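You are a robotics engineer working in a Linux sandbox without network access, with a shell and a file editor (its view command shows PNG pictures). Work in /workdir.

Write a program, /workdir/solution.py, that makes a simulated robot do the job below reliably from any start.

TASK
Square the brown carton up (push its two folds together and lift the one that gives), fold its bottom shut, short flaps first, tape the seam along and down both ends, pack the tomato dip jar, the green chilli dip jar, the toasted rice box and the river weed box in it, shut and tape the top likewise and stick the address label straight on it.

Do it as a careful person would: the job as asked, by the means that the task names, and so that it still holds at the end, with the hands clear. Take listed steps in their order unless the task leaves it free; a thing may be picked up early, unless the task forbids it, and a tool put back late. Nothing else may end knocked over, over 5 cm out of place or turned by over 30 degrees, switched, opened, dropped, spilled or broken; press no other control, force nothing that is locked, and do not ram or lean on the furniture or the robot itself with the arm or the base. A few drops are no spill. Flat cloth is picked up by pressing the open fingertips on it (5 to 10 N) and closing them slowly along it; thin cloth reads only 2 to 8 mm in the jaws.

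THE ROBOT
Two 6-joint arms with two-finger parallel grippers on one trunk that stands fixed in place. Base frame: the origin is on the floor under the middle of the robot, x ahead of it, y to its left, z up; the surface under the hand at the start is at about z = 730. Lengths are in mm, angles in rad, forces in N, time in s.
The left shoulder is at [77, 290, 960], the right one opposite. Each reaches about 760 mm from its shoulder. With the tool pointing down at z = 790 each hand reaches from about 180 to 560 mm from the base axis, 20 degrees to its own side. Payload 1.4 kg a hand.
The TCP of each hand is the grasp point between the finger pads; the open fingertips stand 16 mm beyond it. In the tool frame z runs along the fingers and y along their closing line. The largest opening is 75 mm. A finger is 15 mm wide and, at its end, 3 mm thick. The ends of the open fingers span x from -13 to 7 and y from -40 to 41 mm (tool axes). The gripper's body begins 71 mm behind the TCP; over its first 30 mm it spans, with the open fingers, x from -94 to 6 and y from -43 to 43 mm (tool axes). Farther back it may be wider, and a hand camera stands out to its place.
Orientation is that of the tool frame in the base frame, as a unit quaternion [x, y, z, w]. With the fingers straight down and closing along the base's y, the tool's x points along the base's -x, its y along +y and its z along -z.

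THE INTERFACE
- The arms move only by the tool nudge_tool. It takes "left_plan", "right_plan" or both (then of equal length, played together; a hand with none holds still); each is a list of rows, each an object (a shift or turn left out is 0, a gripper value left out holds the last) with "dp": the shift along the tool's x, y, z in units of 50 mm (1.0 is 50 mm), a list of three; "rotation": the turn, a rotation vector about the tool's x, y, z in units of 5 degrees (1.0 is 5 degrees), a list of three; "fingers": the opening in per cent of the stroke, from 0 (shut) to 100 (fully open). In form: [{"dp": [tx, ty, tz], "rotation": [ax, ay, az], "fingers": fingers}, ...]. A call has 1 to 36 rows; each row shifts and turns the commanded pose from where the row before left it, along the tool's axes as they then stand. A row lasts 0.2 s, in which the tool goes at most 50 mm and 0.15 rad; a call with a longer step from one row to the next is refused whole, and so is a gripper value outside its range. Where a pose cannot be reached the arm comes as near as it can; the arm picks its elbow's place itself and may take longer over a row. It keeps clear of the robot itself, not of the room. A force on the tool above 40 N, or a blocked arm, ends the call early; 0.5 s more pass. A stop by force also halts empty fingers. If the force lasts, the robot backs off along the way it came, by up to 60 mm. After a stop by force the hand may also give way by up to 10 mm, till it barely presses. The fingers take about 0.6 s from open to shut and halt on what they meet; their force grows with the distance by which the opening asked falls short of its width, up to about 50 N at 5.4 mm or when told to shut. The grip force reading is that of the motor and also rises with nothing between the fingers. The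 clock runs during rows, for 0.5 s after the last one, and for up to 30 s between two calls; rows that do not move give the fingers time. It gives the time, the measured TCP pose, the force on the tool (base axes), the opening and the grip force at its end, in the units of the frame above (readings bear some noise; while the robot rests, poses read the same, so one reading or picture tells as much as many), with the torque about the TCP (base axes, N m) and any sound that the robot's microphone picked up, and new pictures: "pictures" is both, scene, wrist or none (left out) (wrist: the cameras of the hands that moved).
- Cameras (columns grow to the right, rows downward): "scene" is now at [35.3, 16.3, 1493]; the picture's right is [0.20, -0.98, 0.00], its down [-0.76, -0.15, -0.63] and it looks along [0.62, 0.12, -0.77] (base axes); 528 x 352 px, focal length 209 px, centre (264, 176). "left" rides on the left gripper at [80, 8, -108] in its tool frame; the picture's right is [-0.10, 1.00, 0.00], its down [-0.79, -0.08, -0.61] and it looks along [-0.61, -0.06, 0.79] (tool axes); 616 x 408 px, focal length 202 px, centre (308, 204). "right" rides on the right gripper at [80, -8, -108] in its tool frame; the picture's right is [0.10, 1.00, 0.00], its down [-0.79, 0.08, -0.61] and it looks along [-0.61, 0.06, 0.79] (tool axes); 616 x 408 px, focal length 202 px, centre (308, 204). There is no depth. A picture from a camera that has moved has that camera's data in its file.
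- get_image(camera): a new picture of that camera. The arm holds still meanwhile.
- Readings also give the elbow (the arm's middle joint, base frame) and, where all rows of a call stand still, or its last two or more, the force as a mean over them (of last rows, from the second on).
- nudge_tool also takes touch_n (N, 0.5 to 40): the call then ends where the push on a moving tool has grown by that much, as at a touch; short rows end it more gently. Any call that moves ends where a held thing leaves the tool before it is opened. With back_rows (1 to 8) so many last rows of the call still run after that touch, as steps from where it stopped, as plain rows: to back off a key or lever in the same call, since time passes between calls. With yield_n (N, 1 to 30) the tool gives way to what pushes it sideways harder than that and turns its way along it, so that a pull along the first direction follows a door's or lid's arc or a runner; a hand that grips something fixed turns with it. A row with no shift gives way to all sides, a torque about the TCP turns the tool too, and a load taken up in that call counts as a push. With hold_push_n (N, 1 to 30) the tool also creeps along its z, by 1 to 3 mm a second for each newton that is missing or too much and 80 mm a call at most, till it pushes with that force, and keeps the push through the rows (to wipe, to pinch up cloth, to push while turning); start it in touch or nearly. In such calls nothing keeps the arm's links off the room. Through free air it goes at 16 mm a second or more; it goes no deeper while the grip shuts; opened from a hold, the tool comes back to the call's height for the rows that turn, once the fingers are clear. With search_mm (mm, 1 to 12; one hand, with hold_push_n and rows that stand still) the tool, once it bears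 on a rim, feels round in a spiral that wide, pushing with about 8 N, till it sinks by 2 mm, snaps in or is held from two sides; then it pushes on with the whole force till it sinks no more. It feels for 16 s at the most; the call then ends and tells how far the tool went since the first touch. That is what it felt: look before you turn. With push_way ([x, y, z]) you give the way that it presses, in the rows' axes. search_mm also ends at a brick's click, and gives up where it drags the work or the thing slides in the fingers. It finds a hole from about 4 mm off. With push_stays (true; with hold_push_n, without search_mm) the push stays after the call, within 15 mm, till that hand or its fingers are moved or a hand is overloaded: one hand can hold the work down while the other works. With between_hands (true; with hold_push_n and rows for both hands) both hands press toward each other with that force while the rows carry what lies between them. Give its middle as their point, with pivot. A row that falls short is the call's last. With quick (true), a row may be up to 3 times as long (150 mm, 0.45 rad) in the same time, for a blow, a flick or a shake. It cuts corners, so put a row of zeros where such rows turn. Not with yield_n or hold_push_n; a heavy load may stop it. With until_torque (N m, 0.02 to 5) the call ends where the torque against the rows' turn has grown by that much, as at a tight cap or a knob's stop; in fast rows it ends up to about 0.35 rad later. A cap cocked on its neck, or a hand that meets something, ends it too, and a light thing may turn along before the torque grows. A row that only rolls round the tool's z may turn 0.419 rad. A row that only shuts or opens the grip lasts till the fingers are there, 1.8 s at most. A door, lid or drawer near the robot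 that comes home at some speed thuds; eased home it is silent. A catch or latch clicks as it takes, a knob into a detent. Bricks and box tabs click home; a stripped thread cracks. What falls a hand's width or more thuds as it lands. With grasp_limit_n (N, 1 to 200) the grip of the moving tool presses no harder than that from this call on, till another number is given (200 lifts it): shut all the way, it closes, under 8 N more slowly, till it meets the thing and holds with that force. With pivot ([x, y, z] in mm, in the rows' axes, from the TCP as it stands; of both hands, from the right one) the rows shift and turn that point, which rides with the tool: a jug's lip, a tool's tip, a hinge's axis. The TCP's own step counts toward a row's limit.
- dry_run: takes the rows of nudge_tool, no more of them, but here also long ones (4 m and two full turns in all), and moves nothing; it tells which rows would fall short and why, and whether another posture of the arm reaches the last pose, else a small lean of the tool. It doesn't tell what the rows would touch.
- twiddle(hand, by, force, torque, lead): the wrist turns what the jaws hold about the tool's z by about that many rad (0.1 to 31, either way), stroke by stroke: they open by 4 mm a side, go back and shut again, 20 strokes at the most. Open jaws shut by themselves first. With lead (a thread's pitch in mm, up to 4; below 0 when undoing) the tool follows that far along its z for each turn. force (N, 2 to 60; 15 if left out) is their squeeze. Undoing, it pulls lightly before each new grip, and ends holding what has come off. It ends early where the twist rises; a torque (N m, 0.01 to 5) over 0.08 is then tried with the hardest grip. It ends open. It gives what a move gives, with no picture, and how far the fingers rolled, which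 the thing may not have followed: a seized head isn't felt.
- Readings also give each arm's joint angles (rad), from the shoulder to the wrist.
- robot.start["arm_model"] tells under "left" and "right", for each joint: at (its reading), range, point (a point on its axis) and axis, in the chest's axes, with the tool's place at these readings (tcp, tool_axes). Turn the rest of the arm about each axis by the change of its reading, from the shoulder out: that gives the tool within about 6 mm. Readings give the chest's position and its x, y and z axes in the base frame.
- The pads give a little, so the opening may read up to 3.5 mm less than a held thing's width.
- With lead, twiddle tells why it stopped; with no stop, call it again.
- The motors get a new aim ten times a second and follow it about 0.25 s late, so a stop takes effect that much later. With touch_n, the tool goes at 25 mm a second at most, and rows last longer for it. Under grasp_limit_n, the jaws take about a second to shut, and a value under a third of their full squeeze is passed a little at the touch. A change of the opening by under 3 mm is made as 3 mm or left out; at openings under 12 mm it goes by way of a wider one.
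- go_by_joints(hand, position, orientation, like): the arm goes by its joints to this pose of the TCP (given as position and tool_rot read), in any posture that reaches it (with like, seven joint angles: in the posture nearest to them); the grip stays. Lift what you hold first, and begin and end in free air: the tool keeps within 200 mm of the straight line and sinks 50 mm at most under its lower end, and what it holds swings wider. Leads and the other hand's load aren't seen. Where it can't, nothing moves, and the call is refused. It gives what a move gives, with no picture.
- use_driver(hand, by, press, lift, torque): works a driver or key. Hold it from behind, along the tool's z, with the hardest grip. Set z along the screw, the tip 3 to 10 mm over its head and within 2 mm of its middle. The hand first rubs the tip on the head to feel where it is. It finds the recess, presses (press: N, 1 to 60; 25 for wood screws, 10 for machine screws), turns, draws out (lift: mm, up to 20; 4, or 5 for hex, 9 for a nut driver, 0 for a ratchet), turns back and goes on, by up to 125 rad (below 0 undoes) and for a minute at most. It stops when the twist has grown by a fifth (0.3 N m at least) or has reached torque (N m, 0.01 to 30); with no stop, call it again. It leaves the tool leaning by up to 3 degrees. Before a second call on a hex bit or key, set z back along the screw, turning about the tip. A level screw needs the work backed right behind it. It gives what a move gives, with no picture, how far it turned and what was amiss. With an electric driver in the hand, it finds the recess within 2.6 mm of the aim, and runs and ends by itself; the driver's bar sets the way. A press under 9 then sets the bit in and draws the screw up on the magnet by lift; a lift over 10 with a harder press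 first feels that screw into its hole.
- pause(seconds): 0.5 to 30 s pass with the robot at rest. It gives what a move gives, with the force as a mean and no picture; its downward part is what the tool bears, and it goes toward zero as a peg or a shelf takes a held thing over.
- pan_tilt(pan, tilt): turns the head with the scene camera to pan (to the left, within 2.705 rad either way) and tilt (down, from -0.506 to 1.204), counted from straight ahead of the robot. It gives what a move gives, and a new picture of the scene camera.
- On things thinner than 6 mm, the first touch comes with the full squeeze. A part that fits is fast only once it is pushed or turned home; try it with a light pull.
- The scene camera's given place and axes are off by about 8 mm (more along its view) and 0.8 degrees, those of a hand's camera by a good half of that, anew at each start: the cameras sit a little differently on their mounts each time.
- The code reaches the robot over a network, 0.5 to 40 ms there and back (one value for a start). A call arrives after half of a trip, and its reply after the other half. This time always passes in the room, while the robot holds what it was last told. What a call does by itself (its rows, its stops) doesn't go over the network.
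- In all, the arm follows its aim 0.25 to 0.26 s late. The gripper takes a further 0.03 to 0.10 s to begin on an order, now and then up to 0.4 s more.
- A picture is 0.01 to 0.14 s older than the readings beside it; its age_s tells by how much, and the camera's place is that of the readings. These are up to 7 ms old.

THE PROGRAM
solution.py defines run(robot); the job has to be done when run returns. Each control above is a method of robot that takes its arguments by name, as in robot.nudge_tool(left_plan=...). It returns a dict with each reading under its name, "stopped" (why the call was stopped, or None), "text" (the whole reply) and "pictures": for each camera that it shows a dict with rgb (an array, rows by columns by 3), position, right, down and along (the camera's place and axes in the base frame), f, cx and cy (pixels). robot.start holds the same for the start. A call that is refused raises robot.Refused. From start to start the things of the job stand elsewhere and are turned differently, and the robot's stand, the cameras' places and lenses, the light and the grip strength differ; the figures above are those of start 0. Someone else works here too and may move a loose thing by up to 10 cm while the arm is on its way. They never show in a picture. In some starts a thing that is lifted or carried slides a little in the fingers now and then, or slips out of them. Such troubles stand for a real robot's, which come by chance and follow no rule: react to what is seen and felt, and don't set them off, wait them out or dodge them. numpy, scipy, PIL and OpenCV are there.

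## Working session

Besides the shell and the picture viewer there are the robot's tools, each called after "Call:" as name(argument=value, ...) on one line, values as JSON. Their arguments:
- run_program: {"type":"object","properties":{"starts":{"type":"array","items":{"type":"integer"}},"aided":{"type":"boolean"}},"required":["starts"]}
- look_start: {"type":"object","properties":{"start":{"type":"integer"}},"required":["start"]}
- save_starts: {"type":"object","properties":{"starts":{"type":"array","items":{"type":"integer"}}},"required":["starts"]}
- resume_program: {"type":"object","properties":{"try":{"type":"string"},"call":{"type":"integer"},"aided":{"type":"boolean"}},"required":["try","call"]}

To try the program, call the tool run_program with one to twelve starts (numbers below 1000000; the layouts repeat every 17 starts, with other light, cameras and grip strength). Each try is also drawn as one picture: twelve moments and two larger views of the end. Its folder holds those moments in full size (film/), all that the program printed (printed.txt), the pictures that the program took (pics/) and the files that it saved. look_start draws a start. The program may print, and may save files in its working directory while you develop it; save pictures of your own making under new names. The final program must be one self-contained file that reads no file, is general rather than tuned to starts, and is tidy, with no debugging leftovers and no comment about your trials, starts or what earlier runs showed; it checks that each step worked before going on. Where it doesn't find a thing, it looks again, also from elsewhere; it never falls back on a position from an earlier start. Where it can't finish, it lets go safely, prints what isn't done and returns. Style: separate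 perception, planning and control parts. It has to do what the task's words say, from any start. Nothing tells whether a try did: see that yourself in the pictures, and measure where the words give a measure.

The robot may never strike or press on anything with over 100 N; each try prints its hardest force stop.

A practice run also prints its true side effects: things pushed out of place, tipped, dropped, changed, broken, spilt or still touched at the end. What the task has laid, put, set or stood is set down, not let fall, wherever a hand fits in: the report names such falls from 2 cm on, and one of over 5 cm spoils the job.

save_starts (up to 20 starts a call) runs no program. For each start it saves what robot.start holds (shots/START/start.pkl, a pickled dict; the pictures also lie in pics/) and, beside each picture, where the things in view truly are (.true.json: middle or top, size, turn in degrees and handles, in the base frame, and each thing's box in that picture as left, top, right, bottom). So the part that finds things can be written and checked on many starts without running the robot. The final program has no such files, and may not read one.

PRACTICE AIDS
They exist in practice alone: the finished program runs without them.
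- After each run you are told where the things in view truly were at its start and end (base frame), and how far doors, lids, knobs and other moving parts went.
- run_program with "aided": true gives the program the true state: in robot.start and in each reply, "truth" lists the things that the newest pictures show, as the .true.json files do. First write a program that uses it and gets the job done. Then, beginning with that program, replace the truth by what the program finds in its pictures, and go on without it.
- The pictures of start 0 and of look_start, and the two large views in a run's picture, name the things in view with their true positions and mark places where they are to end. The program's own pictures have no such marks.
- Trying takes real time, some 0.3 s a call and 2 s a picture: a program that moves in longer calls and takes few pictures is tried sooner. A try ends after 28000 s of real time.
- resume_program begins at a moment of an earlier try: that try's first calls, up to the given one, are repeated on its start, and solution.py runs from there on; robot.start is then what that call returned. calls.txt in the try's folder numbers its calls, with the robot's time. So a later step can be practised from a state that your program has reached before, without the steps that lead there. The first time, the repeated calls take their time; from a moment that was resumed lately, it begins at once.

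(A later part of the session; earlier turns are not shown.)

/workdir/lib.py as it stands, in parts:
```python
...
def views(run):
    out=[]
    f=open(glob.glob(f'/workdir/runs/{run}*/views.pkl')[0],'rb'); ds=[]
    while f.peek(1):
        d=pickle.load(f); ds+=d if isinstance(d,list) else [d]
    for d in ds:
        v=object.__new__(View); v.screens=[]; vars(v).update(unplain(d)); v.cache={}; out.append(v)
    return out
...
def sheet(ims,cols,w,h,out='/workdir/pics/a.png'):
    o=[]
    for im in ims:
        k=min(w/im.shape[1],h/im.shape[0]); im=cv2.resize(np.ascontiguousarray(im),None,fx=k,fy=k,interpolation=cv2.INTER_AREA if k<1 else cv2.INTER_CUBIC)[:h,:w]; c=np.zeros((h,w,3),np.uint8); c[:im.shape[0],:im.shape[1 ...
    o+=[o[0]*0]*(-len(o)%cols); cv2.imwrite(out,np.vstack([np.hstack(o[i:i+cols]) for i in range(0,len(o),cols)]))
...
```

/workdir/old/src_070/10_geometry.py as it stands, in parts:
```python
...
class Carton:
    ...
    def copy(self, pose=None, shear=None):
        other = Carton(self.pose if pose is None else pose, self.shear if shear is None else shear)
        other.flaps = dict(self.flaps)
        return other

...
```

```bash
cd /workdir && cat src/40_control.py; cat lib.py | head -90; cat devh.py
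```

```text
# ======================================================================
# Control
# ======================================================================

class Arm:
    """One arm's state: what it was told, and where it truly is."""

    def __init__(self, name, start):
        self.name = name
        chain = Chain(name, start["arm_model"][name])
        reading = self.reading(start)
        self.model = ArmModel(chain, reading.inverse() * View(name, start["pictures"][name]).given)
        self.read(start)
        self.fingers = 100 * min(1, self.width / 75)
        self.load, self.held, self.holds = (0.0, np.zeros(3)), None, None
        self.forget_command()

    def reading(self, reply):
        rotation = Rotation.from_quat(reply[self.name + "_tool_rot"]).as_matrix()
        return Pose(reply[self.name + "_position"], rotation)

    def read(self, reply):
        chain = self.model.chain
        q = np.array(reply[self.name + "_joint angles"])[chain.JOINTS]
        self.read_pose = self.reading(reply)
        self.q_read = q + np.clip(chain.inverse(self.read_pose)[0] - q, -0.001, 0.001)
        self.force = np.array(reply[self.name + "_ft_force"], float)
        self.width = reply[self.name + "_grip_width"]

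    def forget_command(self):
        """Take the arm's present place for its command."""
        self.command, self.q_command = self.read_pose, self.q_read
        self.q_goal = self.model.true_joints(self.q_read)
        self.lead, self.push = np.zeros(6), np.zeros(3)
        self.trim, self.adrift, self.told_fingers = np.zeros(6), True, None

    def take(self, thing, hold):
        """Note that the hand holds a thing, both being where they are now."""
        hold.pose = thing.pose.inverse() * self.pose
        self.holds, self.held = (thing, hold), thing.balls(self.pose)
        self.load = (thing.WEIGHT, hold.pose.local(thing.BALANCE))

    def unload(self):
        """Note that the held thing's weight rests on something else."""
        self.load, self.trim = (0.0, np.zeros(3)), np.zeros(6)

    @property
    def lost_hold(self):
        return self.holds is not None and abs(self.width - self.holds[0].GIRTH) > 10

    def carrying(self, q):
        """How far the joints must lead to bear what the hand holds."""
        weight, at = self.load
        return self.model.lead(q, weight * Z, at) if weight else 0

    @property
    def q_flexed(self):
        """The read joints, with the links' flex under the present load."""
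        model = self.model
        load = (self.q_command - self.q_read) * model.STIFFNESS
        load -= np.clip(load, -0.04 * model.STIFFNESS ** 0.6, 0.04 * model.STIFFNESS ** 0.6)
        return self.q_read + model.sag(self.q_read) - load * model.FLEX

    @property
    def q(self):
        return self.q_flexed + self.model.calibration[:6]

    @property
    def pose(self):
        return self.model.forward(self.q)

    @property
    def goal(self):
        return self.model.forward(self.q_goal)

    @property
    def busy(self):
        return self.holds is not None or bool(self.push.any())

    @property
    def opening(self):
        """The opening that the fingers have, or will have."""
        return max(self.width, 0.75 * self.fingers)

    def balls(self, poses=None, opening=None):
        """The balls that fill the arm at its goal, or at each of some poses."""
        q = self.q_goal if poses is None else self.model.inverse(Pose.stack(poses))[0]
        return body_balls(self.model, q, self.opening if opening is None else opening, self.held)

    def error(self, at=FINGERTIP):
        """The force that would bring a point of the tool to its goal."""
        return self.model.stiffness(self.q, at) @ (self.goal(at) - self.pose(at))

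    def lead_of(self, push, at):
        """How far the command must lead the tool to exert a force."""
        return norm(np.linalg.solve(self.model.stiffness(self.q, at), push))

    @property
    def lag(self):
        """From where the tool is to where it should be."""
        return self.goal.p - self.pose.p


class Go:
    """A waypoint: a pose or joint angles, the opening in mm, and a force to exert."""

    def __init__(self, to=None, opening=None, push=None, at=FINGERTIP):
        self.to, self.opening, self.push, self.at = to, opening, push, at


class Rig:
    """Moves the arms in true coordinates and takes calibrated pictures."""

    def __init__(self, robot):
        self.robot = robot
        self.left, self.right = Arm("left", robot.start), Arm("right", robot.start)
        self.arms = {"left": self.left, "right": self.right}
        self.calibration = Calibration({name: arm.model for name, arm in self.arms.items()})
        self.balances = {name: View(name, picture).balance() for name, picture in robot.start["pictures"].items()}
        self.heard = ""

    def call(self, control, **arguments):
        try:
            reply = getattr(self.robot, control)(**arguments)
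        except self.robot.Refused as refusal:
            raise Trouble(f"the robot refused a call: {refusal}") from None
        if "left_position" in reply:
            for arm in self.arms.values():
                arm.read(reply)
        self.heard += "".join(line for line in reply["text"].splitlines() if line.startswith("heard"))
        return reply

    def look(self, camera):
        view = View(camera, self.call("get_image", camera=camera)["pictures"][camera])
        if camera in self.arms:
            view.q, view.opening = self.arms[camera].q_flexed, self.arms[camera].width
        view.pose = self.calibration.camera(view)
        view.cast, view.table_level = self.balances[camera]
        view.blockers = np.vstack([np.column_stack(body_balls(arm.model, arm.q, arm.width, arm.held))
                                   for arm in self.arms.values()])
        return view

    def move(self, left=None, right=None, speed=150, spin=0.6, rest=0, **options):
        """Lead one or both arms through waypoints together."""
        ways = {arm: way if isinstance(way, list) else [way]
                for arm, way in ((self.left, left), (self.right, right)) if way is not None}
        steps = {arm: [(arm.q_goal, arm.lead, arm.fingers)] for arm in ways}
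        for i in range(max(map(len, ways.values()))):
            legs = {arm: way[i] if i < len(way) else Go() for arm, way in ways.items()}
            legs = {arm: leg if isinstance(leg, Go) else Go(leg) for arm, leg in legs.items()}
            count = max(self.rows_needed(arm, steps[arm][-1], leg, speed / 5, spin / 5)
                        for arm, leg in legs.items())
            for arm, leg in legs.items():
                steps[arm] += self.interpolate(arm, steps[arm][-1], leg, count)
                arm.push = arm.push if leg.push is None else leg.push
        steps = {arm: rows[1:] + rows[-1:] * rest for arm, rows in steps.items()}
        for first in range(0, len(next(iter(steps.values()))), 36):
            self.play({arm: rows[first:first + 36] for arm, rows in steps.items()}, options)

    @staticmethod
    def lead_for(arm, q, leg, lead):
        if leg.push is None:
            return lead
        lead = arm.model.lead(q, leg.push, leg.at)
        return lead / np.maximum(1, arm.model.strain(lead))

    @staticmethod
    def joints_along(arm, q, leg, parts):
        if leg.to is None:
            return np.tile(q, (len(parts), 1))
        if isinstance(leg.to, np.ndarray):
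            return q + (leg.to - q) * parts[:, None]
        joints, margin = arm.model.inverse(arm.model.forward(q).towards(leg.to, parts))
        if margin[parts > 0].min() < -0.08:
            raise Trouble(f"the {arm.name} hand cannot reach a place")
        return joints

    def rows_needed(self, arm, before, leg, shift, angle):
        q, lead, _ = before
        parts = np.linspace(0, 1, 9)
        joints = self.joints_along(arm, q, leg, parts)
        joints = joints + lead + (self.lead_for(arm, joints, leg, lead) - lead) * parts[:, None]
        poses = arm.model.forward(joints)
        length, turned = 8 * np.max(poses[:-1].gap(poses[1:]), 1)
        swing = 8 * np.abs(np.diff(joints, axis=0)).max()
        return max(1, int(np.ceil(max(length / shift, turned / angle, swing / 0.25) - 1e-6)))

    def interpolate(self, arm, before, leg, count):
        q, lead, fingers = before
        if leg.opening is not None:
            fingers = float(np.clip(leg.opening / 0.75, 0, 100))
        parts = np.arange(1, count + 1) / count
        joints = self.joints_along(arm, q, leg, parts)
        leads = lead + (self.lead_for(arm, joints, leg, lead) - lead) * parts[:, None]
        return [(q, lead, fingers) for q, lead in zip(joints, leads)]

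    def play(self, steps, options):
        plans, ends = {}, {}
        for arm, rows in steps.items():
            plan, command, fingers, chain = [], arm.command, arm.told_fingers, arm.model.chain
            for q, lead, opening in rows:
                q_command = np.clip(arm.model.read_joints(q) + lead + arm.carrying(q) + arm.trim,
                                    chain.low + 0.003, chain.high - 0.003)
                pose = chain.forward(q_command)
                length, angle = command.gap(pose)
                pose = command.towards(pose, min(1, 49 / (length + 1e-6), 0.148 / (angle + 1e-6)))
                step = command.inverse() * pose
                plan.append({"dp": (step.p / 50).tolist(),
                             "rotation": (np.degrees(log_rot(step.R)) / 5).tolist()})
                if opening != fingers:
                    plan[-1]["fingers"] = fingers = opening
                command = pose
            plans[arm.name + "_plan"], ends[arm] = plan, (command, q_command, *rows[-1])
        reply = self.call("nudge_tool", **plans, **options)
        shortfalls = [float(mm) + 200 * float(rad) for mm, rad in re.findall(r"short by ([\d.]+) mm and ([\d.]+) rad", reply["text"])]
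        for arm, end in ends.items():
            arm.command, arm.q_command, arm.q_goal, arm.lead, arm.fingers = end
            arm.told_fingers, arm.adrift = arm.fingers, arm.adrift or bool(shortfalls)
            if reply["stopped"]:
                arm.forget_command()
        if reply["stopped"]:
            raise Trouble(f"a move ended early: {reply['stopped']}")
        if max(shortfalls, default=0) > 45:
            raise Trouble("a place was out of reach")

    def anchor(self, arm):
        """In free air, give the command as an absolute pose: stops and limits make it drift."""
        arm.trim, arm.adrift = np.zeros(6), False
        arm.q_command = arm.model.read_joints(arm.q_goal) + arm.carrying(arm.q_goal)
        arm.command = arm.model.chain.forward(arm.q_command)
        reply = self.call("go_by_joints", hand=arm.name, position=arm.command.p.tolist(),
                          orientation=Rotation.from_matrix(arm.command.R).as_quat().tolist(),
                          like=np.insert(arm.q_command, 2, 0).tolist())
        if reply["stopped"]:
            arm.forget_command()
            raise Trouble(f"a move ended early: {reply['stopped']}")

    def settle(self, *arms, within=1.0, tries=3):
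        """In free air, make up for friction and load till the tools are at their goals."""
        for _ in range(tries):
            late = [arm for arm in arms if np.linalg.norm(arm.lag) > within]
            if not late:
                return
            for arm in late:
                arm.trim = np.clip(arm.trim + 0.9 * (arm.q_goal - arm.q), -0.2, 0.2)
            self.move(**{arm.name: Go() for arm in late})

    def bear(self, speed=120, **legs):
        """Move tools that rest on something and change their forces, in steps that the robot allows."""
        arms = {self.arms[name]: leg for name, leg in legs.items()}
        before = {arm: (arm.goal, arm.push) for arm in arms}
        steps = max(arm.lead_of(leg.push - arm.push, leg.at) / (26 if arm.lead_of(leg.push, leg.at) < 70 else 13)
                    for arm, leg in arms.items())
        for part in np.linspace(0, 1, 2 + int(steps))[1:]:
            self.move(speed=speed, **{arm.name: Go(arms[arm].to and pose.towards(arms[arm].to, part), arms[arm].opening,
                                                   push + (arms[arm].push - push) * part, arms[arm].at)
                                      for arm, (pose, push) in before.items()})

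    def grip(self, arm, opening, **options):
        self.move(**{arm.name: Go(opening=opening)}, rest=1, **options)
import glob,pickle,sys,time,json,warnings
warnings.filterwarnings('ignore')
exec(''.join(open(f).read() for f in sorted(glob.glob('/workdir/src/*.py')))+open('/workdir/devh.py').read())
def views(run):
    out=[]
    f=open(glob.glob(f'/workdir/runs/{run}*/views.pkl')[0],'rb'); ds=[]
    while f.peek(1):
        d=pickle.load(f); ds+=d if isinstance(d,list) else [d]
    for d in ds:
        v=object.__new__(View); v.screens=[]; vars(v).update(unplain(d)); v.cache={}; out.append(v)
    return out
def job(run,mark):
    """a Job in the state of a run's mark, without a robot"""
    global RESUME
    RESUME=(glob.glob(f'/workdir/runs/{run}*')[0].split('/')[-1],mark)
    class R: start=None
    return DevJob(R())
def rect(v,F,xr,yr,z=0,sc=3,g=20):
    """picture of view v on plane z of frame F; x right, y up"""
    xs=np.arange(xr[0],xr[1],1/sc); ys=np.arange(yr[1],yr[0],-1/sc)
    P=np.stack([*np.meshgrid(xs,ys),np.full((len(ys),len(xs)),z)],-1)
    uv=(v.project(F(P))[0]-.5).astype(np.float32)
    im=cv2.remap(np.ascontiguousarray(v.rgb[...,::-1]),uv[...,0],uv[...,1],cv2.INTER_CUBIC)
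    if not g: return im
    ov=im.copy()
    for x in range(int(np.ceil(xr[0]/g))*g,int(xr[1]),g):
        u=int((x-xr[0])*sc); cv2.line(ov,(u,0),(u,im.shape[0]),(0,255,255),1); cv2.putText(im,str(x),(u+1,10),0,.35,(255,0,0))
    for y in range(int(np.ceil(yr[0]/g))*g,int(yr[1]),g):
        u=int((yr[1]-y)*sc); cv2.line(ov,(0,u),(im.shape[1],u),(0,255,255),1); cv2.putText(im,str(y),(0,u-1),0,.35,(255,0,0))
    return cv2.addWeighted(ov,.25,im,.75,0)
def draw(f,i=0,sc=2,pad=15):
    s=f.sightings[i]; im=cv2.resize(s.view.rgb[...,::-1],None,fx=sc,fy=sc,interpolation=cv2.INTER_CUBIC)
    for p,g,fo,t in zip(s.pixels,s.good,s.found,s.pixels+s.shifts[:,None]*s.normals):
        cv2.circle(im,tuple(((p*sc-.5)*4).astype(int).tolist()),4,(0,255,255) if g else (0,0,255) if fo else (255,0,0),-1,cv2.LINE_AA,2)
    if not len(s.pixels): return im
    lo=np.maximum(s.pixels.min(0)-pad,0)*sc; hi=(s.pixels.max(0)+pad)*sc
    return im[int(lo[1]):int(hi[1]),int(lo[0]):int(hi[0])]
def sheet(ims,cols,w,h,out='/workdir/pics/a.png'):
    o=[]
    for im in ims:
        k=min(w/im.shape[1],h/im.shape[0]); im=cv2.resize(np.ascontiguousarray(im),None,fx=k,fy=k,interpolation=cv2.INTER_AREA if k<1 else cv2.INTER_CUBIC)[:h,:w]; c=np.zeros((h,w,3),np.uint8); c[:im.shape[0],:im.shape[1]]=im; o.append(c)
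    o+=[o[0]*0]*(-len(o)%cols); cv2.imwrite(out,np.vstack([np.hstack(o[i:i+cols]) for i in range(0,len(o),cols)]))
def world(s):
    w=World(); vars(w).update(unplain(pickle.load(open('/workdir/worlds.pkl','rb'))[s])); return w
def planner(s):
    st=pickle.load(open(f'/workdir/shots/{s}/start.pkl','rb')); L,R=Arm('left',st),Arm('right',st); ARMS.update(left=L,right=R)
    for a in (L,R): a.q_goal=a.model.inverse(Planner.PARKS[a.name])[0]
    return LabellingPlanner(world(s),L,R)
def topmap(w,extra=(),title='',k=.3,pts=()):
    def px(p): return np.stack([(380-p[...,1])*k,(860-p[...,0])*k],-1).astype(np.int32)
    im=np.full((int(760*k),int(1060*k),3),255,np.uint8)
    def poly(P,col,t=1): cv2.polylines(im,[cv2.convexHull(px(P))],True,col,t,cv2.LINE_AA)
    cv2.fillConvexPoly(im,cv2.convexHull(px(w.table.pose(np.c_[Solid.CORNERS[:,:2]*w.table.half,np.zeros(8)]))),(215,240,215))
    f,sp=w.table.leaflet; cv2.line(im,*[tuple(px(f((0,y,0))).tolist()) for y in(-sp/2,sp/2)],(0,0,0),2)
    for so in extra: poly(so.vertices(),(230,170,170))
    for n,t in w.things.items():
        if n in('table','surroundings'): continue
        col=(0,0,255) if 'tomato' in n else (0,160,0) if 'chilli' in n else (0,190,220) if 'rice' in n else (160,160,0) if 'weed' in n else (30,90,160) if n=='carton' else (100,100,100)
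        for so in t.solids(): poly(so.vertices(),col,2 if t.name in [g.name for g in GOODS] else 1)
    for p in pts: cv2.circle(im,tuple(px(p).tolist()),1,(255,0,255),-1)
    for y in(300,-300): cv2.circle(im,tuple(px(vec(110,y)).tolist()),4,(0,0,0),-1)
    cv2.putText(im,str(title),(5,18),0,.6,(0,0,0),2); cv2.rectangle(im,(0,0),(im.shape[1]-1,im.shape[0]-1),(0,0,0)); return im
def fk(s,mark='fail'):
    """planner in the state of a fake run's mark"""
    P=planner(s); vars(P.world).update(unplain(pickle.load(open(f'/tmp/fk/snaps{s}.pkl','rb'))[mark]['world'])); return P


# ---------------------------------------------------------------- dev only
import pickle, os, sys, time, traceback
np.set_printoptions(precision=1, suppress=True, linewidth=200)
KEEP = ("command", "q_command", "q_goal", "lead", "push", "trim", "fingers", "load", "held", "holds", "adrift", "told_fingers", "read_pose", "q_read", "force", "width")
LOG, ARMS = [], {}


def plain(o):
    if isinstance(o, Arm): return ("Arm", o.name)
    if isinstance(o, Pose): return ("Pose", o.p.copy(), o.R.copy())
    if isinstance(o, dict): return {k: plain(v) for k, v in o.items()}
    if isinstance(o, (list, tuple)): return type(o)(plain(v) for v in o)
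    if hasattr(o, "__dict__") and type(o).__name__ in globals(): return ("Obj", type(o).__name__, plain(vars(o)))
    return copy.deepcopy(o)


def unplain(o):
    if isinstance(o, tuple) and o and isinstance(o[0], str):
        if o[0] == "Arm": return ARMS[o[1]]
        if o[0] == "Pose": return Pose(o[1], o[2])
        if o[0] == "Obj":
            x = object.__new__(globals()[o[1]]); vars(x).update(unplain(o[2]))
            return next(g for g in GOODS if g.name == x.name).at(x.pose) if o[1] == "Jar" else x
    if isinstance(o, dict): return {k: unplain(v) for k, v in o.items()}
    if isinstance(o, (list, tuple)): return type(o)(unplain(v) for v in o)
    return o


def log(*a): LOG.append(f"[{DevRig.n}] " + " ".join(map(str, a)))
def say(*a): log(*a); print(LOG[-1])


def describe(t):
    if t is None: return "None"
    o = f"{t.name[:6]} {t.pose.p.round(0)} yaw {heading(t.pose.R[:, 0]):.0f}"
    if isinstance(t, Carton):
        o += f" Y{(100 * t.pose.R[:, 1]).round(0)} sh {t.shear:.0f} " + " ".join(f"{w[0].upper()}{e[0]}={a:.0f}" for (w, e), a in t.flaps.items() if abs(a) > 2.5)
    return o


def true_carton(seen):
    T = {tuple(k.split()[2:4]): t for k, t in seen.items() if k.startswith("brown carton") and "inside" not in k}
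    if len(T) < 3: return None
    c = Carton(Pose(), 90)
    for k, t in T.items():
        if k in c.flaps: c.flaps[k] = t["now"]
        if k[1:] == ("wall",): c.shear = 180 - t["now"] if k[0] == "back" else t["now"]
    P = c.panels(); A = [P[k or ("front", "wall")].pose.p for k in T]; B = [t["centre"] for t in T.values()]
    for k, t in T.items():
        if k in c.flaps: A.append(c.flap(*k).p); B.append(t["pivot"])
    A, B = np.array(A), np.array(B, float)
    R = Rotation.align_vectors(B - B.mean(0), A - A.mean(0))[0].as_matrix()
    return c.at(Pose(B.mean(0) - R @ A.mean(0), R))


class DevRig(Rig):
    n = 0

    def __init__(self, robot):
        super().__init__(robot); ARMS.update(self.arms); self.views, self.seen = open("views.pkl", "wb"), {}

    def call(self, control, **k):
        r = super().call(control, **k); DevRig.n += 1; self.last = r
        if r.get("truth"): self.seen = {t["name"]: t for t in r["truth"]}
        for l in r["text"].split("\n"):
            if l and not l.startswith(("stopped", "taken", "time", "left_", "right_", "chest", "head", "pictures", "left joints", "right joints", "truth")) and "so far" not in l: log("   >>", l[:200])
        if r.get("stopped"): log("   STOP", r["stopped"][:200])
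        return r

    def play(self, steps, options):
        try: super().play(steps, options)
        finally: log("    ", *[f"{a.name[0].upper()} {a.pose(FINGERTIP).round(0)} lag{(a.goal(FINGERTIP) - a.pose(FINGERTIP)).round(0)}" + f" p{a.push.round(0)} F{a.force.round(0)}" * bool(a.push.any()) + f" w{a.width:.1f}" + f" J{np.abs(a.q_command - a.q_read).max():.2f}@{np.abs(a.q_command - a.q_read).argmax()}" * bool(np.abs(a.q_command - a.q_read).max() > .11) for a in steps])

    def look(self, camera):
        v = super().look(camera)
        pickle.dump(plain(dict({k: x for k, x in vars(v).items() if k != "cache"}, n=self.n, truth=self.last.get("truth"))), self.views)
        return v


class DevJob(Job):
    def __init__(self, robot):
        real, self.snaps = robot.start, {}
        self.S = int(os.getcwd().split("start")[-1].split("/")[0]) if "start" in os.getcwd() else START
        if RESUME:
            self.snaps = pickle.load(open(f"/workdir/runs/{RESUME[0].replace('*', str(self.S))}/snaps.pkl", "rb"))
            robot.start = self.snaps["start"]
        self.snaps["start"] = robot.start
        super().__init__(DevRig(robot)); robot.start = real
        if RESUME:
            s = unplain(self.snaps[RESUME[1]]); DevRig.n = s["n"]
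            self.snaps = {k: v for k, v in self.snaps.items() if k == "start" or v["n"] <= s["n"]}
            for h, a in self.rig.arms.items(): vars(a).update(s[h]); a.model.calibration = s["cal"][h]
            self.rig.calibration.scene = s["cal"]["scene"]; vars(self.world).update(s["world"]); vars(self).update(s["job"])
        find = self.eyes.find

        def logged(thing, *arms, **k):
            seen = find(thing, *arms, **k); t = ""
            if isinstance(thing, Carton): t = describe(true_carton(self.rig.seen))
            else: t = [(v["centre"], v["yaw"], v["tilt"]) for n, v in self.rig.seen.items() if n.endswith(thing.name)]
            log("find", [a.name for a in arms], describe(seen), "| moved", seen and (seen.pose.p - thing.pose.p).round(0), "| TRUE", t)
            return seen
        self.eyes.find = logged

    def mark(self, name, loud=True):
        s = {h: {k: getattr(a, k) for k in KEEP} for h, a in self.rig.arms.items()}
        s.update(n=DevRig.n, cal={"scene": self.rig.calibration.scene, **{h: a.model.calibration for h, a in self.rig.arms.items()}}, world=vars(self.world),
                 job={k: v for k, v in vars(self).items() if k not in ("rig", "left", "right", "world", "eyes", "plan", "snaps", "S", "_names") and not callable(v) or isinstance(v, Pose)})
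        self.snaps[name] = plain(s); (say if loud else log)("==", name)

    MARKS = "survey square up1 fold1 tape1 up2 tomato chilli rice weed fold2 tape2 stuck label".split()

    def steps(self):
        steps = super().steps(); self._names = {s[0]: m for s, m in zip(steps, self.MARKS)}
        return steps[self.MARKS.index(RESUME[1]) + 1 if RESUME else 0:self.MARKS.index(STOP) + 1 if STOP else None]

    def persist(self, words, method, *details):
        def logged(*a):
            try: return method(*a)
            except Exception as e:
                log(traceback.format_exc()) if not isinstance(e, Trouble) else 0
                log("!!", self._names.get(words, words), repr(e)[:150], *[f"{f.name}:{f.lineno}" for f in traceback.extract_tb(e.__traceback__)[1:]])
                if self.attempt + 1 >= TRIES: raise SystemExit
                raise
        done = super().persist(words, logged, *details)
        if done and words in self._names: self.mark(self._names[words], False)
        return done

    def peek(self, tag="", cam="scene"):
        self.rig.look(cam); log(tag, "TRUE", describe(true_carton(self.rig.seen)))

    def save(self):
        pickle.dump(self.snaps, open("snaps.pkl", "wb")); self.rig.views.flush()
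        open("log.txt", "w").write("\n".join(LOG) + "\n"); print("calls", DevRig.n)


def _trace(cls, *names):
    for name in names:
        def wrapped(self, *a, _f=getattr(cls, name), _n=name, **k):
            t = time.process_time(); r = _f(self, *a, **k)
            log("plan", _n, f"{time.process_time() - t:.1f}s", brief(r)); return r
        setattr(cls, name, wrapped)


def brief(r):
    if isinstance(r, Pose): return f"<{r.p.round(0)} x{(100 * r.R[:, 0]).round(0)} z{(100 * r.R[:, 2]).round(0)}>"
    if isinstance(r, Hold): return f"Hold({r.arm.name} {brief(r.pose)} {r.opening})"
    if isinstance(r, Touch): return f"Touch({r.point} z{(100 * r.R[:, 2]).round(0)} x{(100 * r.R[:, 0]).round(0)})"
    if isinstance(r, Fold): return f"Fold({r.wall} {r.along} z{(100 * r.R[:, 2]).round(0)} x{(100 * r.R[:, 0]).round(0)})"
    if isinstance(r, Stroke): return f"Stroke({brief(r.hold)} {r.last[0][2]})"
    if isinstance(r, dict): return " ".join(brief(v) for v in r.values())
    if isinstance(r, (list, tuple)): return " ".join(brief(v) for v in r)
    return str(r)


_trace(ClosingPlanner, "crease", "fold", "flap_turn")
_trace(PackingPlanner, "packing", "staging")
_trace(LabellingPlanner, "label_grip", "dab")
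_trace(Eyes, "taped_share", "check_grip")
_trace(TapingPlanner, "stroke", "gun_turn", "gun_haul", "steadying", "shutting")
_trace(Planner, *[n for n, f in vars(Planner).items() if callable(f) and not isinstance(f, staticmethod) and n not in
                  ("__init__", "other", "space", "lookouts", "press", "picks", "free_spots", "fold_demands", "squaring_room", "work_room", "pick_demand", "carry", "retreat", "stopovers", "tipping", "carrying_ways")])


def _first_free(self, ways, _f=Space.first_free):
    t = time.process_time(); r = _f(self, ways)
    p = r and self.model.forward(np.array(r))
    log("low way", len(ways), f"{time.process_time() - t:.1f}s", r and " ".join(str((x - (0, 0, TABLE)).round(0).astype(int)) for x in p.p[[*range(0, len(r) - 1, 3), -1]]))
    return r


Space.first_free = _first_free


def run(robot):
    j = DevJob(robot)
    try: main(j)
    except SystemExit:
        print([l for l in LOG if "!!" in l][-1]); j.snaps["fail"] = dict(n=DevRig.n, world=plain(vars(j.world)))
    except Exception as e:
        log(traceback.format_exc()); say("!!", repr(e), *[f"{f.name}:{f.lineno}" for f in traceback.extract_tb(e.__traceback__)[2:]])
        j.snaps["fail"] = dict(n=DevRig.n, world=plain(vars(j.world)))
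    finally: j.save()


def main(j): say("undone", j.do())


RESUME = STOP = None
TRIES = 9
START = 1
```

```bash
cd /workdir && ls runs | tail -14; grep -nE ">>|STOP|==|!!|find|AMONG|DROP|Trouble" runs/125_start77/log.txt | sed -n '/fold1/,$p' | cut -c1-220 | head -60
```

```text
124_start63
124_start65
125_start53
125_start68
125_start69
125_start71
125_start72
125_start73
125_start74
125_start75
125_start76
125_start77
125_start79
125_start80
290:[353] == fold1
295:[361] find ['right', 'left'] carton [ 478. -141.  855.] yaw -56 Y[  -1.   -0. -100.] sh 91 Fb=50 Rb=97 Bb=45 Bt=-3 Lb=81 | moved [ 1. -2.  0.] | TRUE carton [ 481. -139.  854.] yaw -55 Y[   0.   -0. -100.] sh 90 Fb=5
308:[374] find [] carton [ 486. -131.  854.] yaw -50 Y[  -0.   -1. -100.] sh 91 Fb=48 Rb=97 Rt=-4 Bb=46 Bt=-3 Lb=79 | moved [ 1. -1.  0.] | TRUE carton [ 488. -130.  854.] yaw -49 Y[   0.    0. -100.] sh 90 Fb=48 Rb=87 B
313:[379] find ['right'] tape g [ 539. -479.  730.] yaw 1 | moved [0. 0. 0.] | TRUE [([544.0, -477.0, 759.0], 2.0, 0)]
331:[397] find ['right'] tape g [ 541. -500.  730.] yaw 40 | moved [-1. -2.  0.] | TRUE [([546.0, -496.0, 759.0], 40.0, 0)]
333:[400] find ['right'] tape g [ 541. -498.  730.] yaw 40 | moved [-0.  2.  0.] | TRUE [([546.0, -496.0, 759.0], 40.0, 0)]
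344:[410]    STOP stopped in row 29 (right hand): the held thing left the tool; the commanded pose is now the measured one
346:[410] !! tape1 Trouble('a move ended early: stopped in row 29 (right hand): the held thing left the tool; the commanded pose is now the measured one') tape:3370 go:2672 dropping:3835 move:2649 move:2396 play:3703 pla
357:[426] AMONG None None None TRUE []
358:[427] find [] None | moved None | TRUE []
359:[428] find [] None | moved None | TRUE []
361:[431] find ['right'] None | moved None | TRUE [([626.0, -365.0, 779.0], 144.0, 90)]
363:[435] find ['right'] None | moved None | TRUE [([629.0, -362.0, 779.0], 142.0, 90)]
368:[444] find ['right', 'left'] carton [447. -72. 854.] yaw -70 Y[  -1.   -0. -100.] sh 91 Fb=48 Rb=79 Bb=45 Bt=-4 Lb=80 | moved [ 0. -2. -0.] | TRUE carton [450. -71. 854.] yaw -69 Y[  -0.   -0. -100.] sh 90 Fb=48 Rb=8
380:[456] find [] carton [ 488. -126.  854.] yaw -52 Y[  -1.   -1. -100.] sh 91 Fb=47 Rb=74 Bb=45 Bt=-4 Lb=78 | moved [3. 4. 1.] | TRUE carton [ 490. -125.  854.] yaw -52 Y[   0.    0. -100.] sh 90 Fb=48 Rb=87 Bb=46 Lb=8
385:[462] find ['right'] None | moved None | TRUE [([715.0, -426.0, 780.0], 149.0, 90)]
387:[464] find [] None | moved None | TRUE []
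389:[467] find ['right'] None | moved None | TRUE [([654.0, -546.0, 757.0], -172.0, 176)]
391:[470] find ['right'] None | moved None | TRUE [([654.0, -546.0, 757.0], -172.0, 176)]
393:[471] !! tape1 Trouble('the tape gun was not found') tape:3367 ready_gun:3357 haul_gun:3335 approach:2739 locate:2707
402:[484] AMONG None None None TRUE []
403:[485] find [] None | moved None | TRUE []
404:[486] find [] None | moved None | TRUE []
406:[489] find ['right'] None | moved None | TRUE [([654.0, -546.0, 757.0], -172.0, 176)]
408:[492] find ['right'] None | moved None | TRUE [([654.0, -546.0, 757.0], -172.0, 176)]
413:[497] find ['right'] None | moved None | TRUE []
415:[499] find [] None | moved None | TRUE []
417:[502] find ['right'] None | moved None | TRUE [([654.0, -546.0, 757.0], -172.0, 176)]
419:[505] find ['right'] None | moved None | TRUE [([654.0, -546.0, 757.0], -172.0, 176)]
421:[506] !! tape1 Trouble('the tape gun was not found') tape:3367 ready_gun:3357 haul_gun:3335 approach:2739 locate:2707
431:[521] AMONG None None None TRUE []
432:[522] find [] None | moved None | TRUE []
433:[523] find [] None | moved None | TRUE []
435:[526] find ['right'] None | moved None | TRUE [([654.0, -546.0, 757.0], -172.0, 176)]
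437:[529] find ['right'] None | moved None | TRUE [([654.0, -546.0, 757.0], -172.0, 176)]
442:[533] find ['right'] None | moved None | TRUE []
444:[535] find [] None | moved None | TRUE []
446:[538] find ['right'] None | moved None | TRUE [([654.0, -546.0, 757.0], -172.0, 176)]
448:[541] find ['right'] None | moved None | TRUE [([654.0, -546.0, 757.0], -172.0, 176)]
450:[542] !! tape1 Trouble('the tape gun was not found') tape:3367 ready_gun:3357 haul_gun:3335 approach:2739 locate:2707
459:[555] AMONG None None None TRUE []
460:[556] find [] None | moved None | TRUE []
461:[557] find [] None | moved None | TRUE []
463:[560] find ['right'] None | moved None | TRUE [([654.0, -546.0, 757.0], -172.0, 176)]
465:[563] find ['right'] None | moved None | TRUE [([654.0, -546.0, 757.0], -172.0, 176)]
470:[568] find ['right'] None | moved None | TRUE []
472:[570] find [] None | moved None | TRUE []
474:[573] find ['right'] None | moved None | TRUE [([654.0, -546.0, 757.0], -172.0, 176)]
476:[576] find ['right'] None | moved None | TRUE [([654.0, -546.0, 757.0], -172.0, 176)]
478:[577] !! tape1 Trouble('the tape gun was not found') tape:3367 ready_gun:3357 haul_gun:3335 approach:2739 locate:2707
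```

```bash
cd /workdir && export OMP_NUM_THREADS=1 OPENBLAS_NUM_THREADS=1 && sed -n 333,400p runs/125_start77/log.txt | cut -c1-200; grep -n "^class Gun" -A60 src/10_geometry.py | head -120
cat > /tmp/s.py <<'E'
from lib import *
V=[v for v in views('125_start77') if 410<=v.n<=470]
print([(v.n,v.name) for v in V])
ims=[]
for v in V[:12]:
    im=v.rgb[...,::-1].copy(); cv2.putText(im,f'{v.n} {v.name}',(5,20),0,.7,(0,0,255),2); ims.append(im)
sheet(ims,4,450,300)
E
timeout 100 python - < /tmp/s.py
```

```text
[400] find ['right'] tape g [ 541. -498.  730.] yaw 40 | moved [-0.  2.  0.] | TRUE [([546.0, -496.0, 759.0], 40.0, 0)]
[401]      R [ 488. -560.  803.] lag[ 2. -2.  5.] w54.8
[402]      R [ 490. -561.  807.] lag[-0. -1.  1.] w54.8
[403]      R [ 490. -562.  809.] lag[-0.  0. -1.] w54.8
[404]      R [ 490. -563.  809.] lag[-0.  1. -1.] w54.8
[405]      R [ 506. -554.  767.] lag[-3.  3. -7.] w54.8
[406]      R [ 501. -553.  761.] lag[2. 2. 0.] w54.8
[407]      R [ 505. -549.  743.] lag[ 3.  2. -0.] w54.8
[408]      R [ 506. -549.  743.] lag[ 2.  2. -1.] w21.9
[409]      R [ 504. -548.  769.] lag[ 2. -0.  3.] w21.9
[409] low way 2416 0.1s [ 517 -548   78] [ 554 -536  139] [ 567 -498  181] [ 573 -452  215] [ 612 -359  279] [ 624 -291  328]
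[410]    STOP stopped in row 29 (right hand): the held thing left the tool; the commanded pose is now the measured one
[410]      R [ 629. -345. 1030.] lag[0. 0. 0.] w0.0
[410] !! tape1 Trouble('a move ended early: stopped in row 29 (right hand): the held thing left the tool; the commanded pose is now the measured one') tape:3370 go:2672 dropping:3835 move:2649 move:23
[411]      L [236. 432. 984.] lag[ 0. -0.  0.] w0.0 R [ 632. -341. 1059.] lag[ -3.  -4. -29.] w0.0
[412]      R [ 632. -341. 1063.] lag[ -3.  -4. -33.] w24.0
[413]      R [ 630. -344. 1039.] lag[-1. -1. -8.] w24.0
[414]      L [236. 432. 984.] lag[-0.  0.  0.] w0.0
[415]      R [ 133. -567.  986.] lag[-1.  1. -1.] w24.0
[417]      R [ 133. -567.  986.] lag[-1.  1. -1.] w24.0
[418]      L [236. 431. 984.] lag[-0.  0.  0.] w0.0
[421]      R [ 533. -399.  889.] lag[ 1.  0. -1.] w24.0
[423]      R [ 483. -344.  916.] lag[-1.  2.  0.] w24.0
[425]      R [ 134. -563.  984.] lag[-2. -2.  1.] w24.0
[426] AMONG None None None TRUE []
[427] find [] None | moved None | TRUE []
[428] find [] None | moved None | TRUE []
[429]      R [ 575. -353.  871.] lag[ 2. -3.  1.] w24.0
[431] find ['right'] None | moved None | TRUE [([626.0, -365.0, 779.0], 144.0, 90)]
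[432]      R [ 603. -396.  811.] lag[-0. -0. -4.] w24.0
[435] find ['right'] None | moved None | TRUE [([629.0, -362.0, 779.0], 142.0, 90)]
[436]      R [ 136. -564.  985.] lag[-4. -1.  0.] w24.0
[437] plan pinch 0.1s Touch([108.5 -20.    0. ] z[ 32.  87. -37.] x[-86.   9. -51.]) Touch([-108.5  -20.    -0. ] z[ -1. -93. -37.] x[-55. -30.  77.])
[438]      R [ 503. -202.  881.] lag[-0.  0. -6.] w0.0
[440]      L [400.  63. 873.] lag[ 0. -1. -3.] w0.0
[444] find ['right', 'left'] carton [447. -72. 854.] yaw -70 Y[  -1.   -0. -100.] sh 91 Fb=48 Rb=79 Bb=45 Bt=-4 Lb=80 | moved [ 0. -2. -0.] | TRUE carton [450. -71. 854.] yaw -69 Y[  -0.   -0. -100.] 
[445]      L [400.  61. 868.] lag[ 1. -1. -1.] w0.0 R [ 503. -204.  878.] lag[-1. -0. -2.] w0.0
[446]      L [402.  61. 868.] lag[-2. -1. -1.] w0.0 R [ 502. -203.  876.] lag[ 0. -0. -1.] w0.0
[447]      L [401.  60. 868.] lag[-1.  0. -0.] w0.0
[448]      L [410.  31. 869.] lag[ 1.  1. -2.] w0.0 R [ 489. -176.  873.] lag[3. 1. 3.] w0.0
[449]      L [410.  30. 869.] lag[ 1.  2. -1.] p[ 1. -2.  0.] F[-0.  3.  1.] w0.0 R [ 487. -173.  873.] lag[ 5. -3.  3.] p[-1.  2. -0.] F[-1. -1. -1.] w0.0
[450]      L [410.  30. 869.] lag[ 1.  3. -1.] p[ 2. -5.  0.] F[-0.  4. -0.] w0.0 R [ 487. -173.  873.] lag[ 5. -3.  3.] p[-2.  5. -0.] F[ 3. -4. -0.] w0.0
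[451]      L [414.  -5. 869.] lag[-2.  0. -2.] p[ 3. -4.  0.] F[-3.  5.  1.] w0.0 R [ 523. -194.  873.] lag[ 5. -2.  3.] p[-3.  4. -0.] F[-2. -4.  1.] w0.0
[452]      L [416. -42. 869.] lag[ 1. -3. -2.] p[ 3. -4. -0.] F[-6.  7.  2.] w0.0 R [ 557. -211.  872.] lag[ 4. -4.  3.] p[-3.  4.  0.] F[-0. -3.  1.] w0.0
[453]      L [416. -42. 868.] lag[-0. -2. -1.] p[ 2. -2. -0.] F[-2.  2.  0.] w0.0 R [ 558. -212.  874.] lag[ 3. -4.  1.] p[-2.  2.  0.] F[ 2. -3.  1.] w0.0
[454]      L [417. -42. 868.] lag[-1. -2. -1.] w0.0 R [ 560. -214.  873.] lag[ 2. -1.  1.] w0.0
[455]      L [393. -19. 864.] lag[1. 2. 3.] w0.0 R [ 582. -239.  877.] lag[ 2. -3. -3.] w0.0
[456] find [] carton [ 488. -126.  854.] yaw -52 Y[  -1.   -1. -100.] sh 91 Fb=47 Rb=74 Bb=45 Bt=-4 Lb=78 | moved [3. 4. 1.] | TRUE carton [ 490. -125.  854.] yaw -52 Y[   0.    0. -100.] sh 90 Fb=48 
[456] plan stroke 0.0s Stroke(Hold(right <[-62. -16.  27.] x[97. -0. 24.] z[ 24.  -0. -97.]> 55) 82.0)
[456] plan gun_haul 1.6s Touch([38. 10. 57.] z[ 50.   0. -87.] x[-87.   0. -50.]) <[ 445. -506.  730.] x[-41.  91.   0.] z[  0.   0. 100.]>
[457]      L [239. 428. 986.] lag[-4.  4. -1.] w0.0
[459]      R [ 621. -297.  809.] lag[ 5. -3. 11.] w59.7
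[462] find ['right'] None | moved None | TRUE [([715.0, -426.0, 780.0], 149.0, 90)]
[463]      R [ 132. -567.  986.] lag[ 0.  2. -1.] w59.7
[464] find [] None | moved None | TRUE []
[465]      R [ 543. -382.  866.] lag[ 3. -0.  2.] w59.7
[467] find ['right'] None | moved None | TRUE [([654.0, -546.0, 757.0], -172.0, 176)]
[468]      R [ 509. -384.  898.] lag[1. 0. 3.] w59.7
[470] find ['right'] None | moved None | TRUE [([654.0, -546.0, 757.0], -172.0, 176)]
[471]      R [ 132. -565.  984.] lag[-1. -0.  1.] w59.7
[471] !! tape1 Trouble('the tape gun was not found') tape:3367 ready_gun:3357 haul_gun:3335 approach:2739 locate:2707
[472]      L [235. 432. 985.] lag[0. 0. 0.] w0.0 R [ 132. -565.  984.] lag[0. 0. 0.] w59.7
[473]      R [ 132. -565.  984.] lag[-0. -0.  0.] w59.7
[474]      L [235. 432. 985.] lag[ 0. -0.  0.] w0.0
[475]      R [ 133. -565.  984.] lag[-0.  0. -0.] w59.7
[476]      L [235. 432. 985.] lag[0. 0. 0.] w0.0
[479]      R [ 531. -398.  887.] lag[ 3. -1.  1.] w59.7
[481]      R [ 468. -402.  934.] lag[ 1. -0.  2.] w59.7
503:class Gun(Thing):
504-    """The tape gun. Its frame is under its middle as it lies, x toward its head."""
505-    ROLLER, ROLLER_RADIUS = vec(141, -50, 29), 12.0
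506-    GIRTH, WEIGHT, BALANCE = 22.0, 4.3, vec(30, -5, 25)
507-    ROLL, HANDLE = vec(38, 10, 29), vec(-86.5, -17, 29)
508-
509-    def __init__(self):
510-        shape = [Solid(Pose(self.ROLL), (105, 105, 56), True), Solid(Pose(self.HANDLE), (134, 22, 36)),
511-                 Solid(Pose(self.ROLLER), (24, 24, 56), True), Solid(Pose((118, -26, 29), rz(-55)), (50, 20, 56)),
512-                 Solid(Pose((0, -3, 3)), (70, 50, 6))]
513-        marks = [Solid(Pose(self.ROLL + (0, 0, 25)), (73, 73, 1), True), Solid(Pose(self.HANDLE), (127.5, 17.5, 29.5))]
514-        super().__init__("tape gun", shape, ["red"], marks, turns=range(0, 360, 8))
515-
516-    def stances(self):
517-        """It lies flat, or stands on its roll like a wheel, with its head or its handle down."""
518-        wheel = self.upright().pose * Pose(self.shape[0].half[0] * Z, rx(-90))
519-        return [self.upright(), *[self.at(wheel * Pose(R=rz(angle)) * Pose(-self.ROLL)) for angle in (50, -21)]]
520-
521-
522-class Carton(Thing):
523-    """The carton. Its frame lies in the middle of the squared walls: x runs from the
524-    left wall to the right, y from the bottom to the top, z from front to back."""
525-    LENGTH, WIDTH, CARD, FLAP = 210.0, 150.0, 3.5, 75.0
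526-    HINGE = {"front": 48.0, "right": 44.5, "back": 48.0, "left": 44.5}
527-    ENDS = {"bottom": -1, "top": 1}
528-    HALF = vec(LENGTH / 2 + CARD, 48 + CARD / 2, WIDTH / 2 + CARD)
529-    FLAT, WEIGHT, GIRTH = 2.1, 1.0, 3.0
530-    taped, fallen = (), False
531-
532-    def __init__(self, pose=on_table(0, 0, 0, HALF[2] + 2.2), shear=FLAT):
533-        self.name, self.paints, self.turns = "carton", ["card", "tape"], range(-90, 90, 6)
534-        self.pose, self.shear = pose, shear
535-        self.flaps = {(wall, end): 0.0 for wall in self.HINGE for end in self.ENDS}
536-
537-    def folded(self, flaps=(), shear=None):
538-        other = copy.copy(self)
539-        other.flaps, other.shear = {**self.flaps, **dict(flaps)}, self.shear if shear is None else shear
540-        return other
541-
542-    def changed(self, change):
543-        """After the pose, a change may go on with the shear and the eight flaps."""
544-        other = super().changed(change)
545-        if len(change) == 6:
546-            return other
547-        return other.folded({key: angle + step for (key, angle), step in zip(self.flaps.items(), change[7:])
548-                             if key[1] not in self.taped}, self.shear + change[6] * (not self.taped))
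549-
550-    def sealed(self, end):
551-        other = self.folded({(wall, end): 90 for wall in self.HINGE}, 90)
552-        other.taped = (*self.taped, end)
553-        return other
554-
555-    def corners(self):
556-        """The four upright creases: front left, front right, back right, back left."""
557-        a, b = vec(-self.LENGTH / 2, 0, -self.WIDTH / 2), vec(self.LENGTH / 2, 0, -self.WIDTH / 2)
558-        side = self.WIDTH * vec(cos(self.shear), 0, sin(self.shear))
559-        return [a, b, b + side, a + side]
560-
561-    def wall(self, name):
562-        """A wall's frame in the carton's: x along it, y up it, z inward. Also its length."""
563-        corners, i = self.corners(), list(self.HINGE).index(name)
[(419, 'scene'), (420, 'scene'), (422, 'right'), (424, 'right'), (426, 'scene'), (427, 'scene'), (428, 'scene'), (430, 'right'), (431, 'scene'), (434, 'right'), (435, 'scene'), (437, 'scene'), (442, 'right'), (443, 'left'), (444, 'scene'), (456, 'scene'), (461, 'right'), (462, 'scene'), (464, 'scene'), (466, 'right'), (467, 'scene'), (469, 'right'), (470, 'scene')]
```

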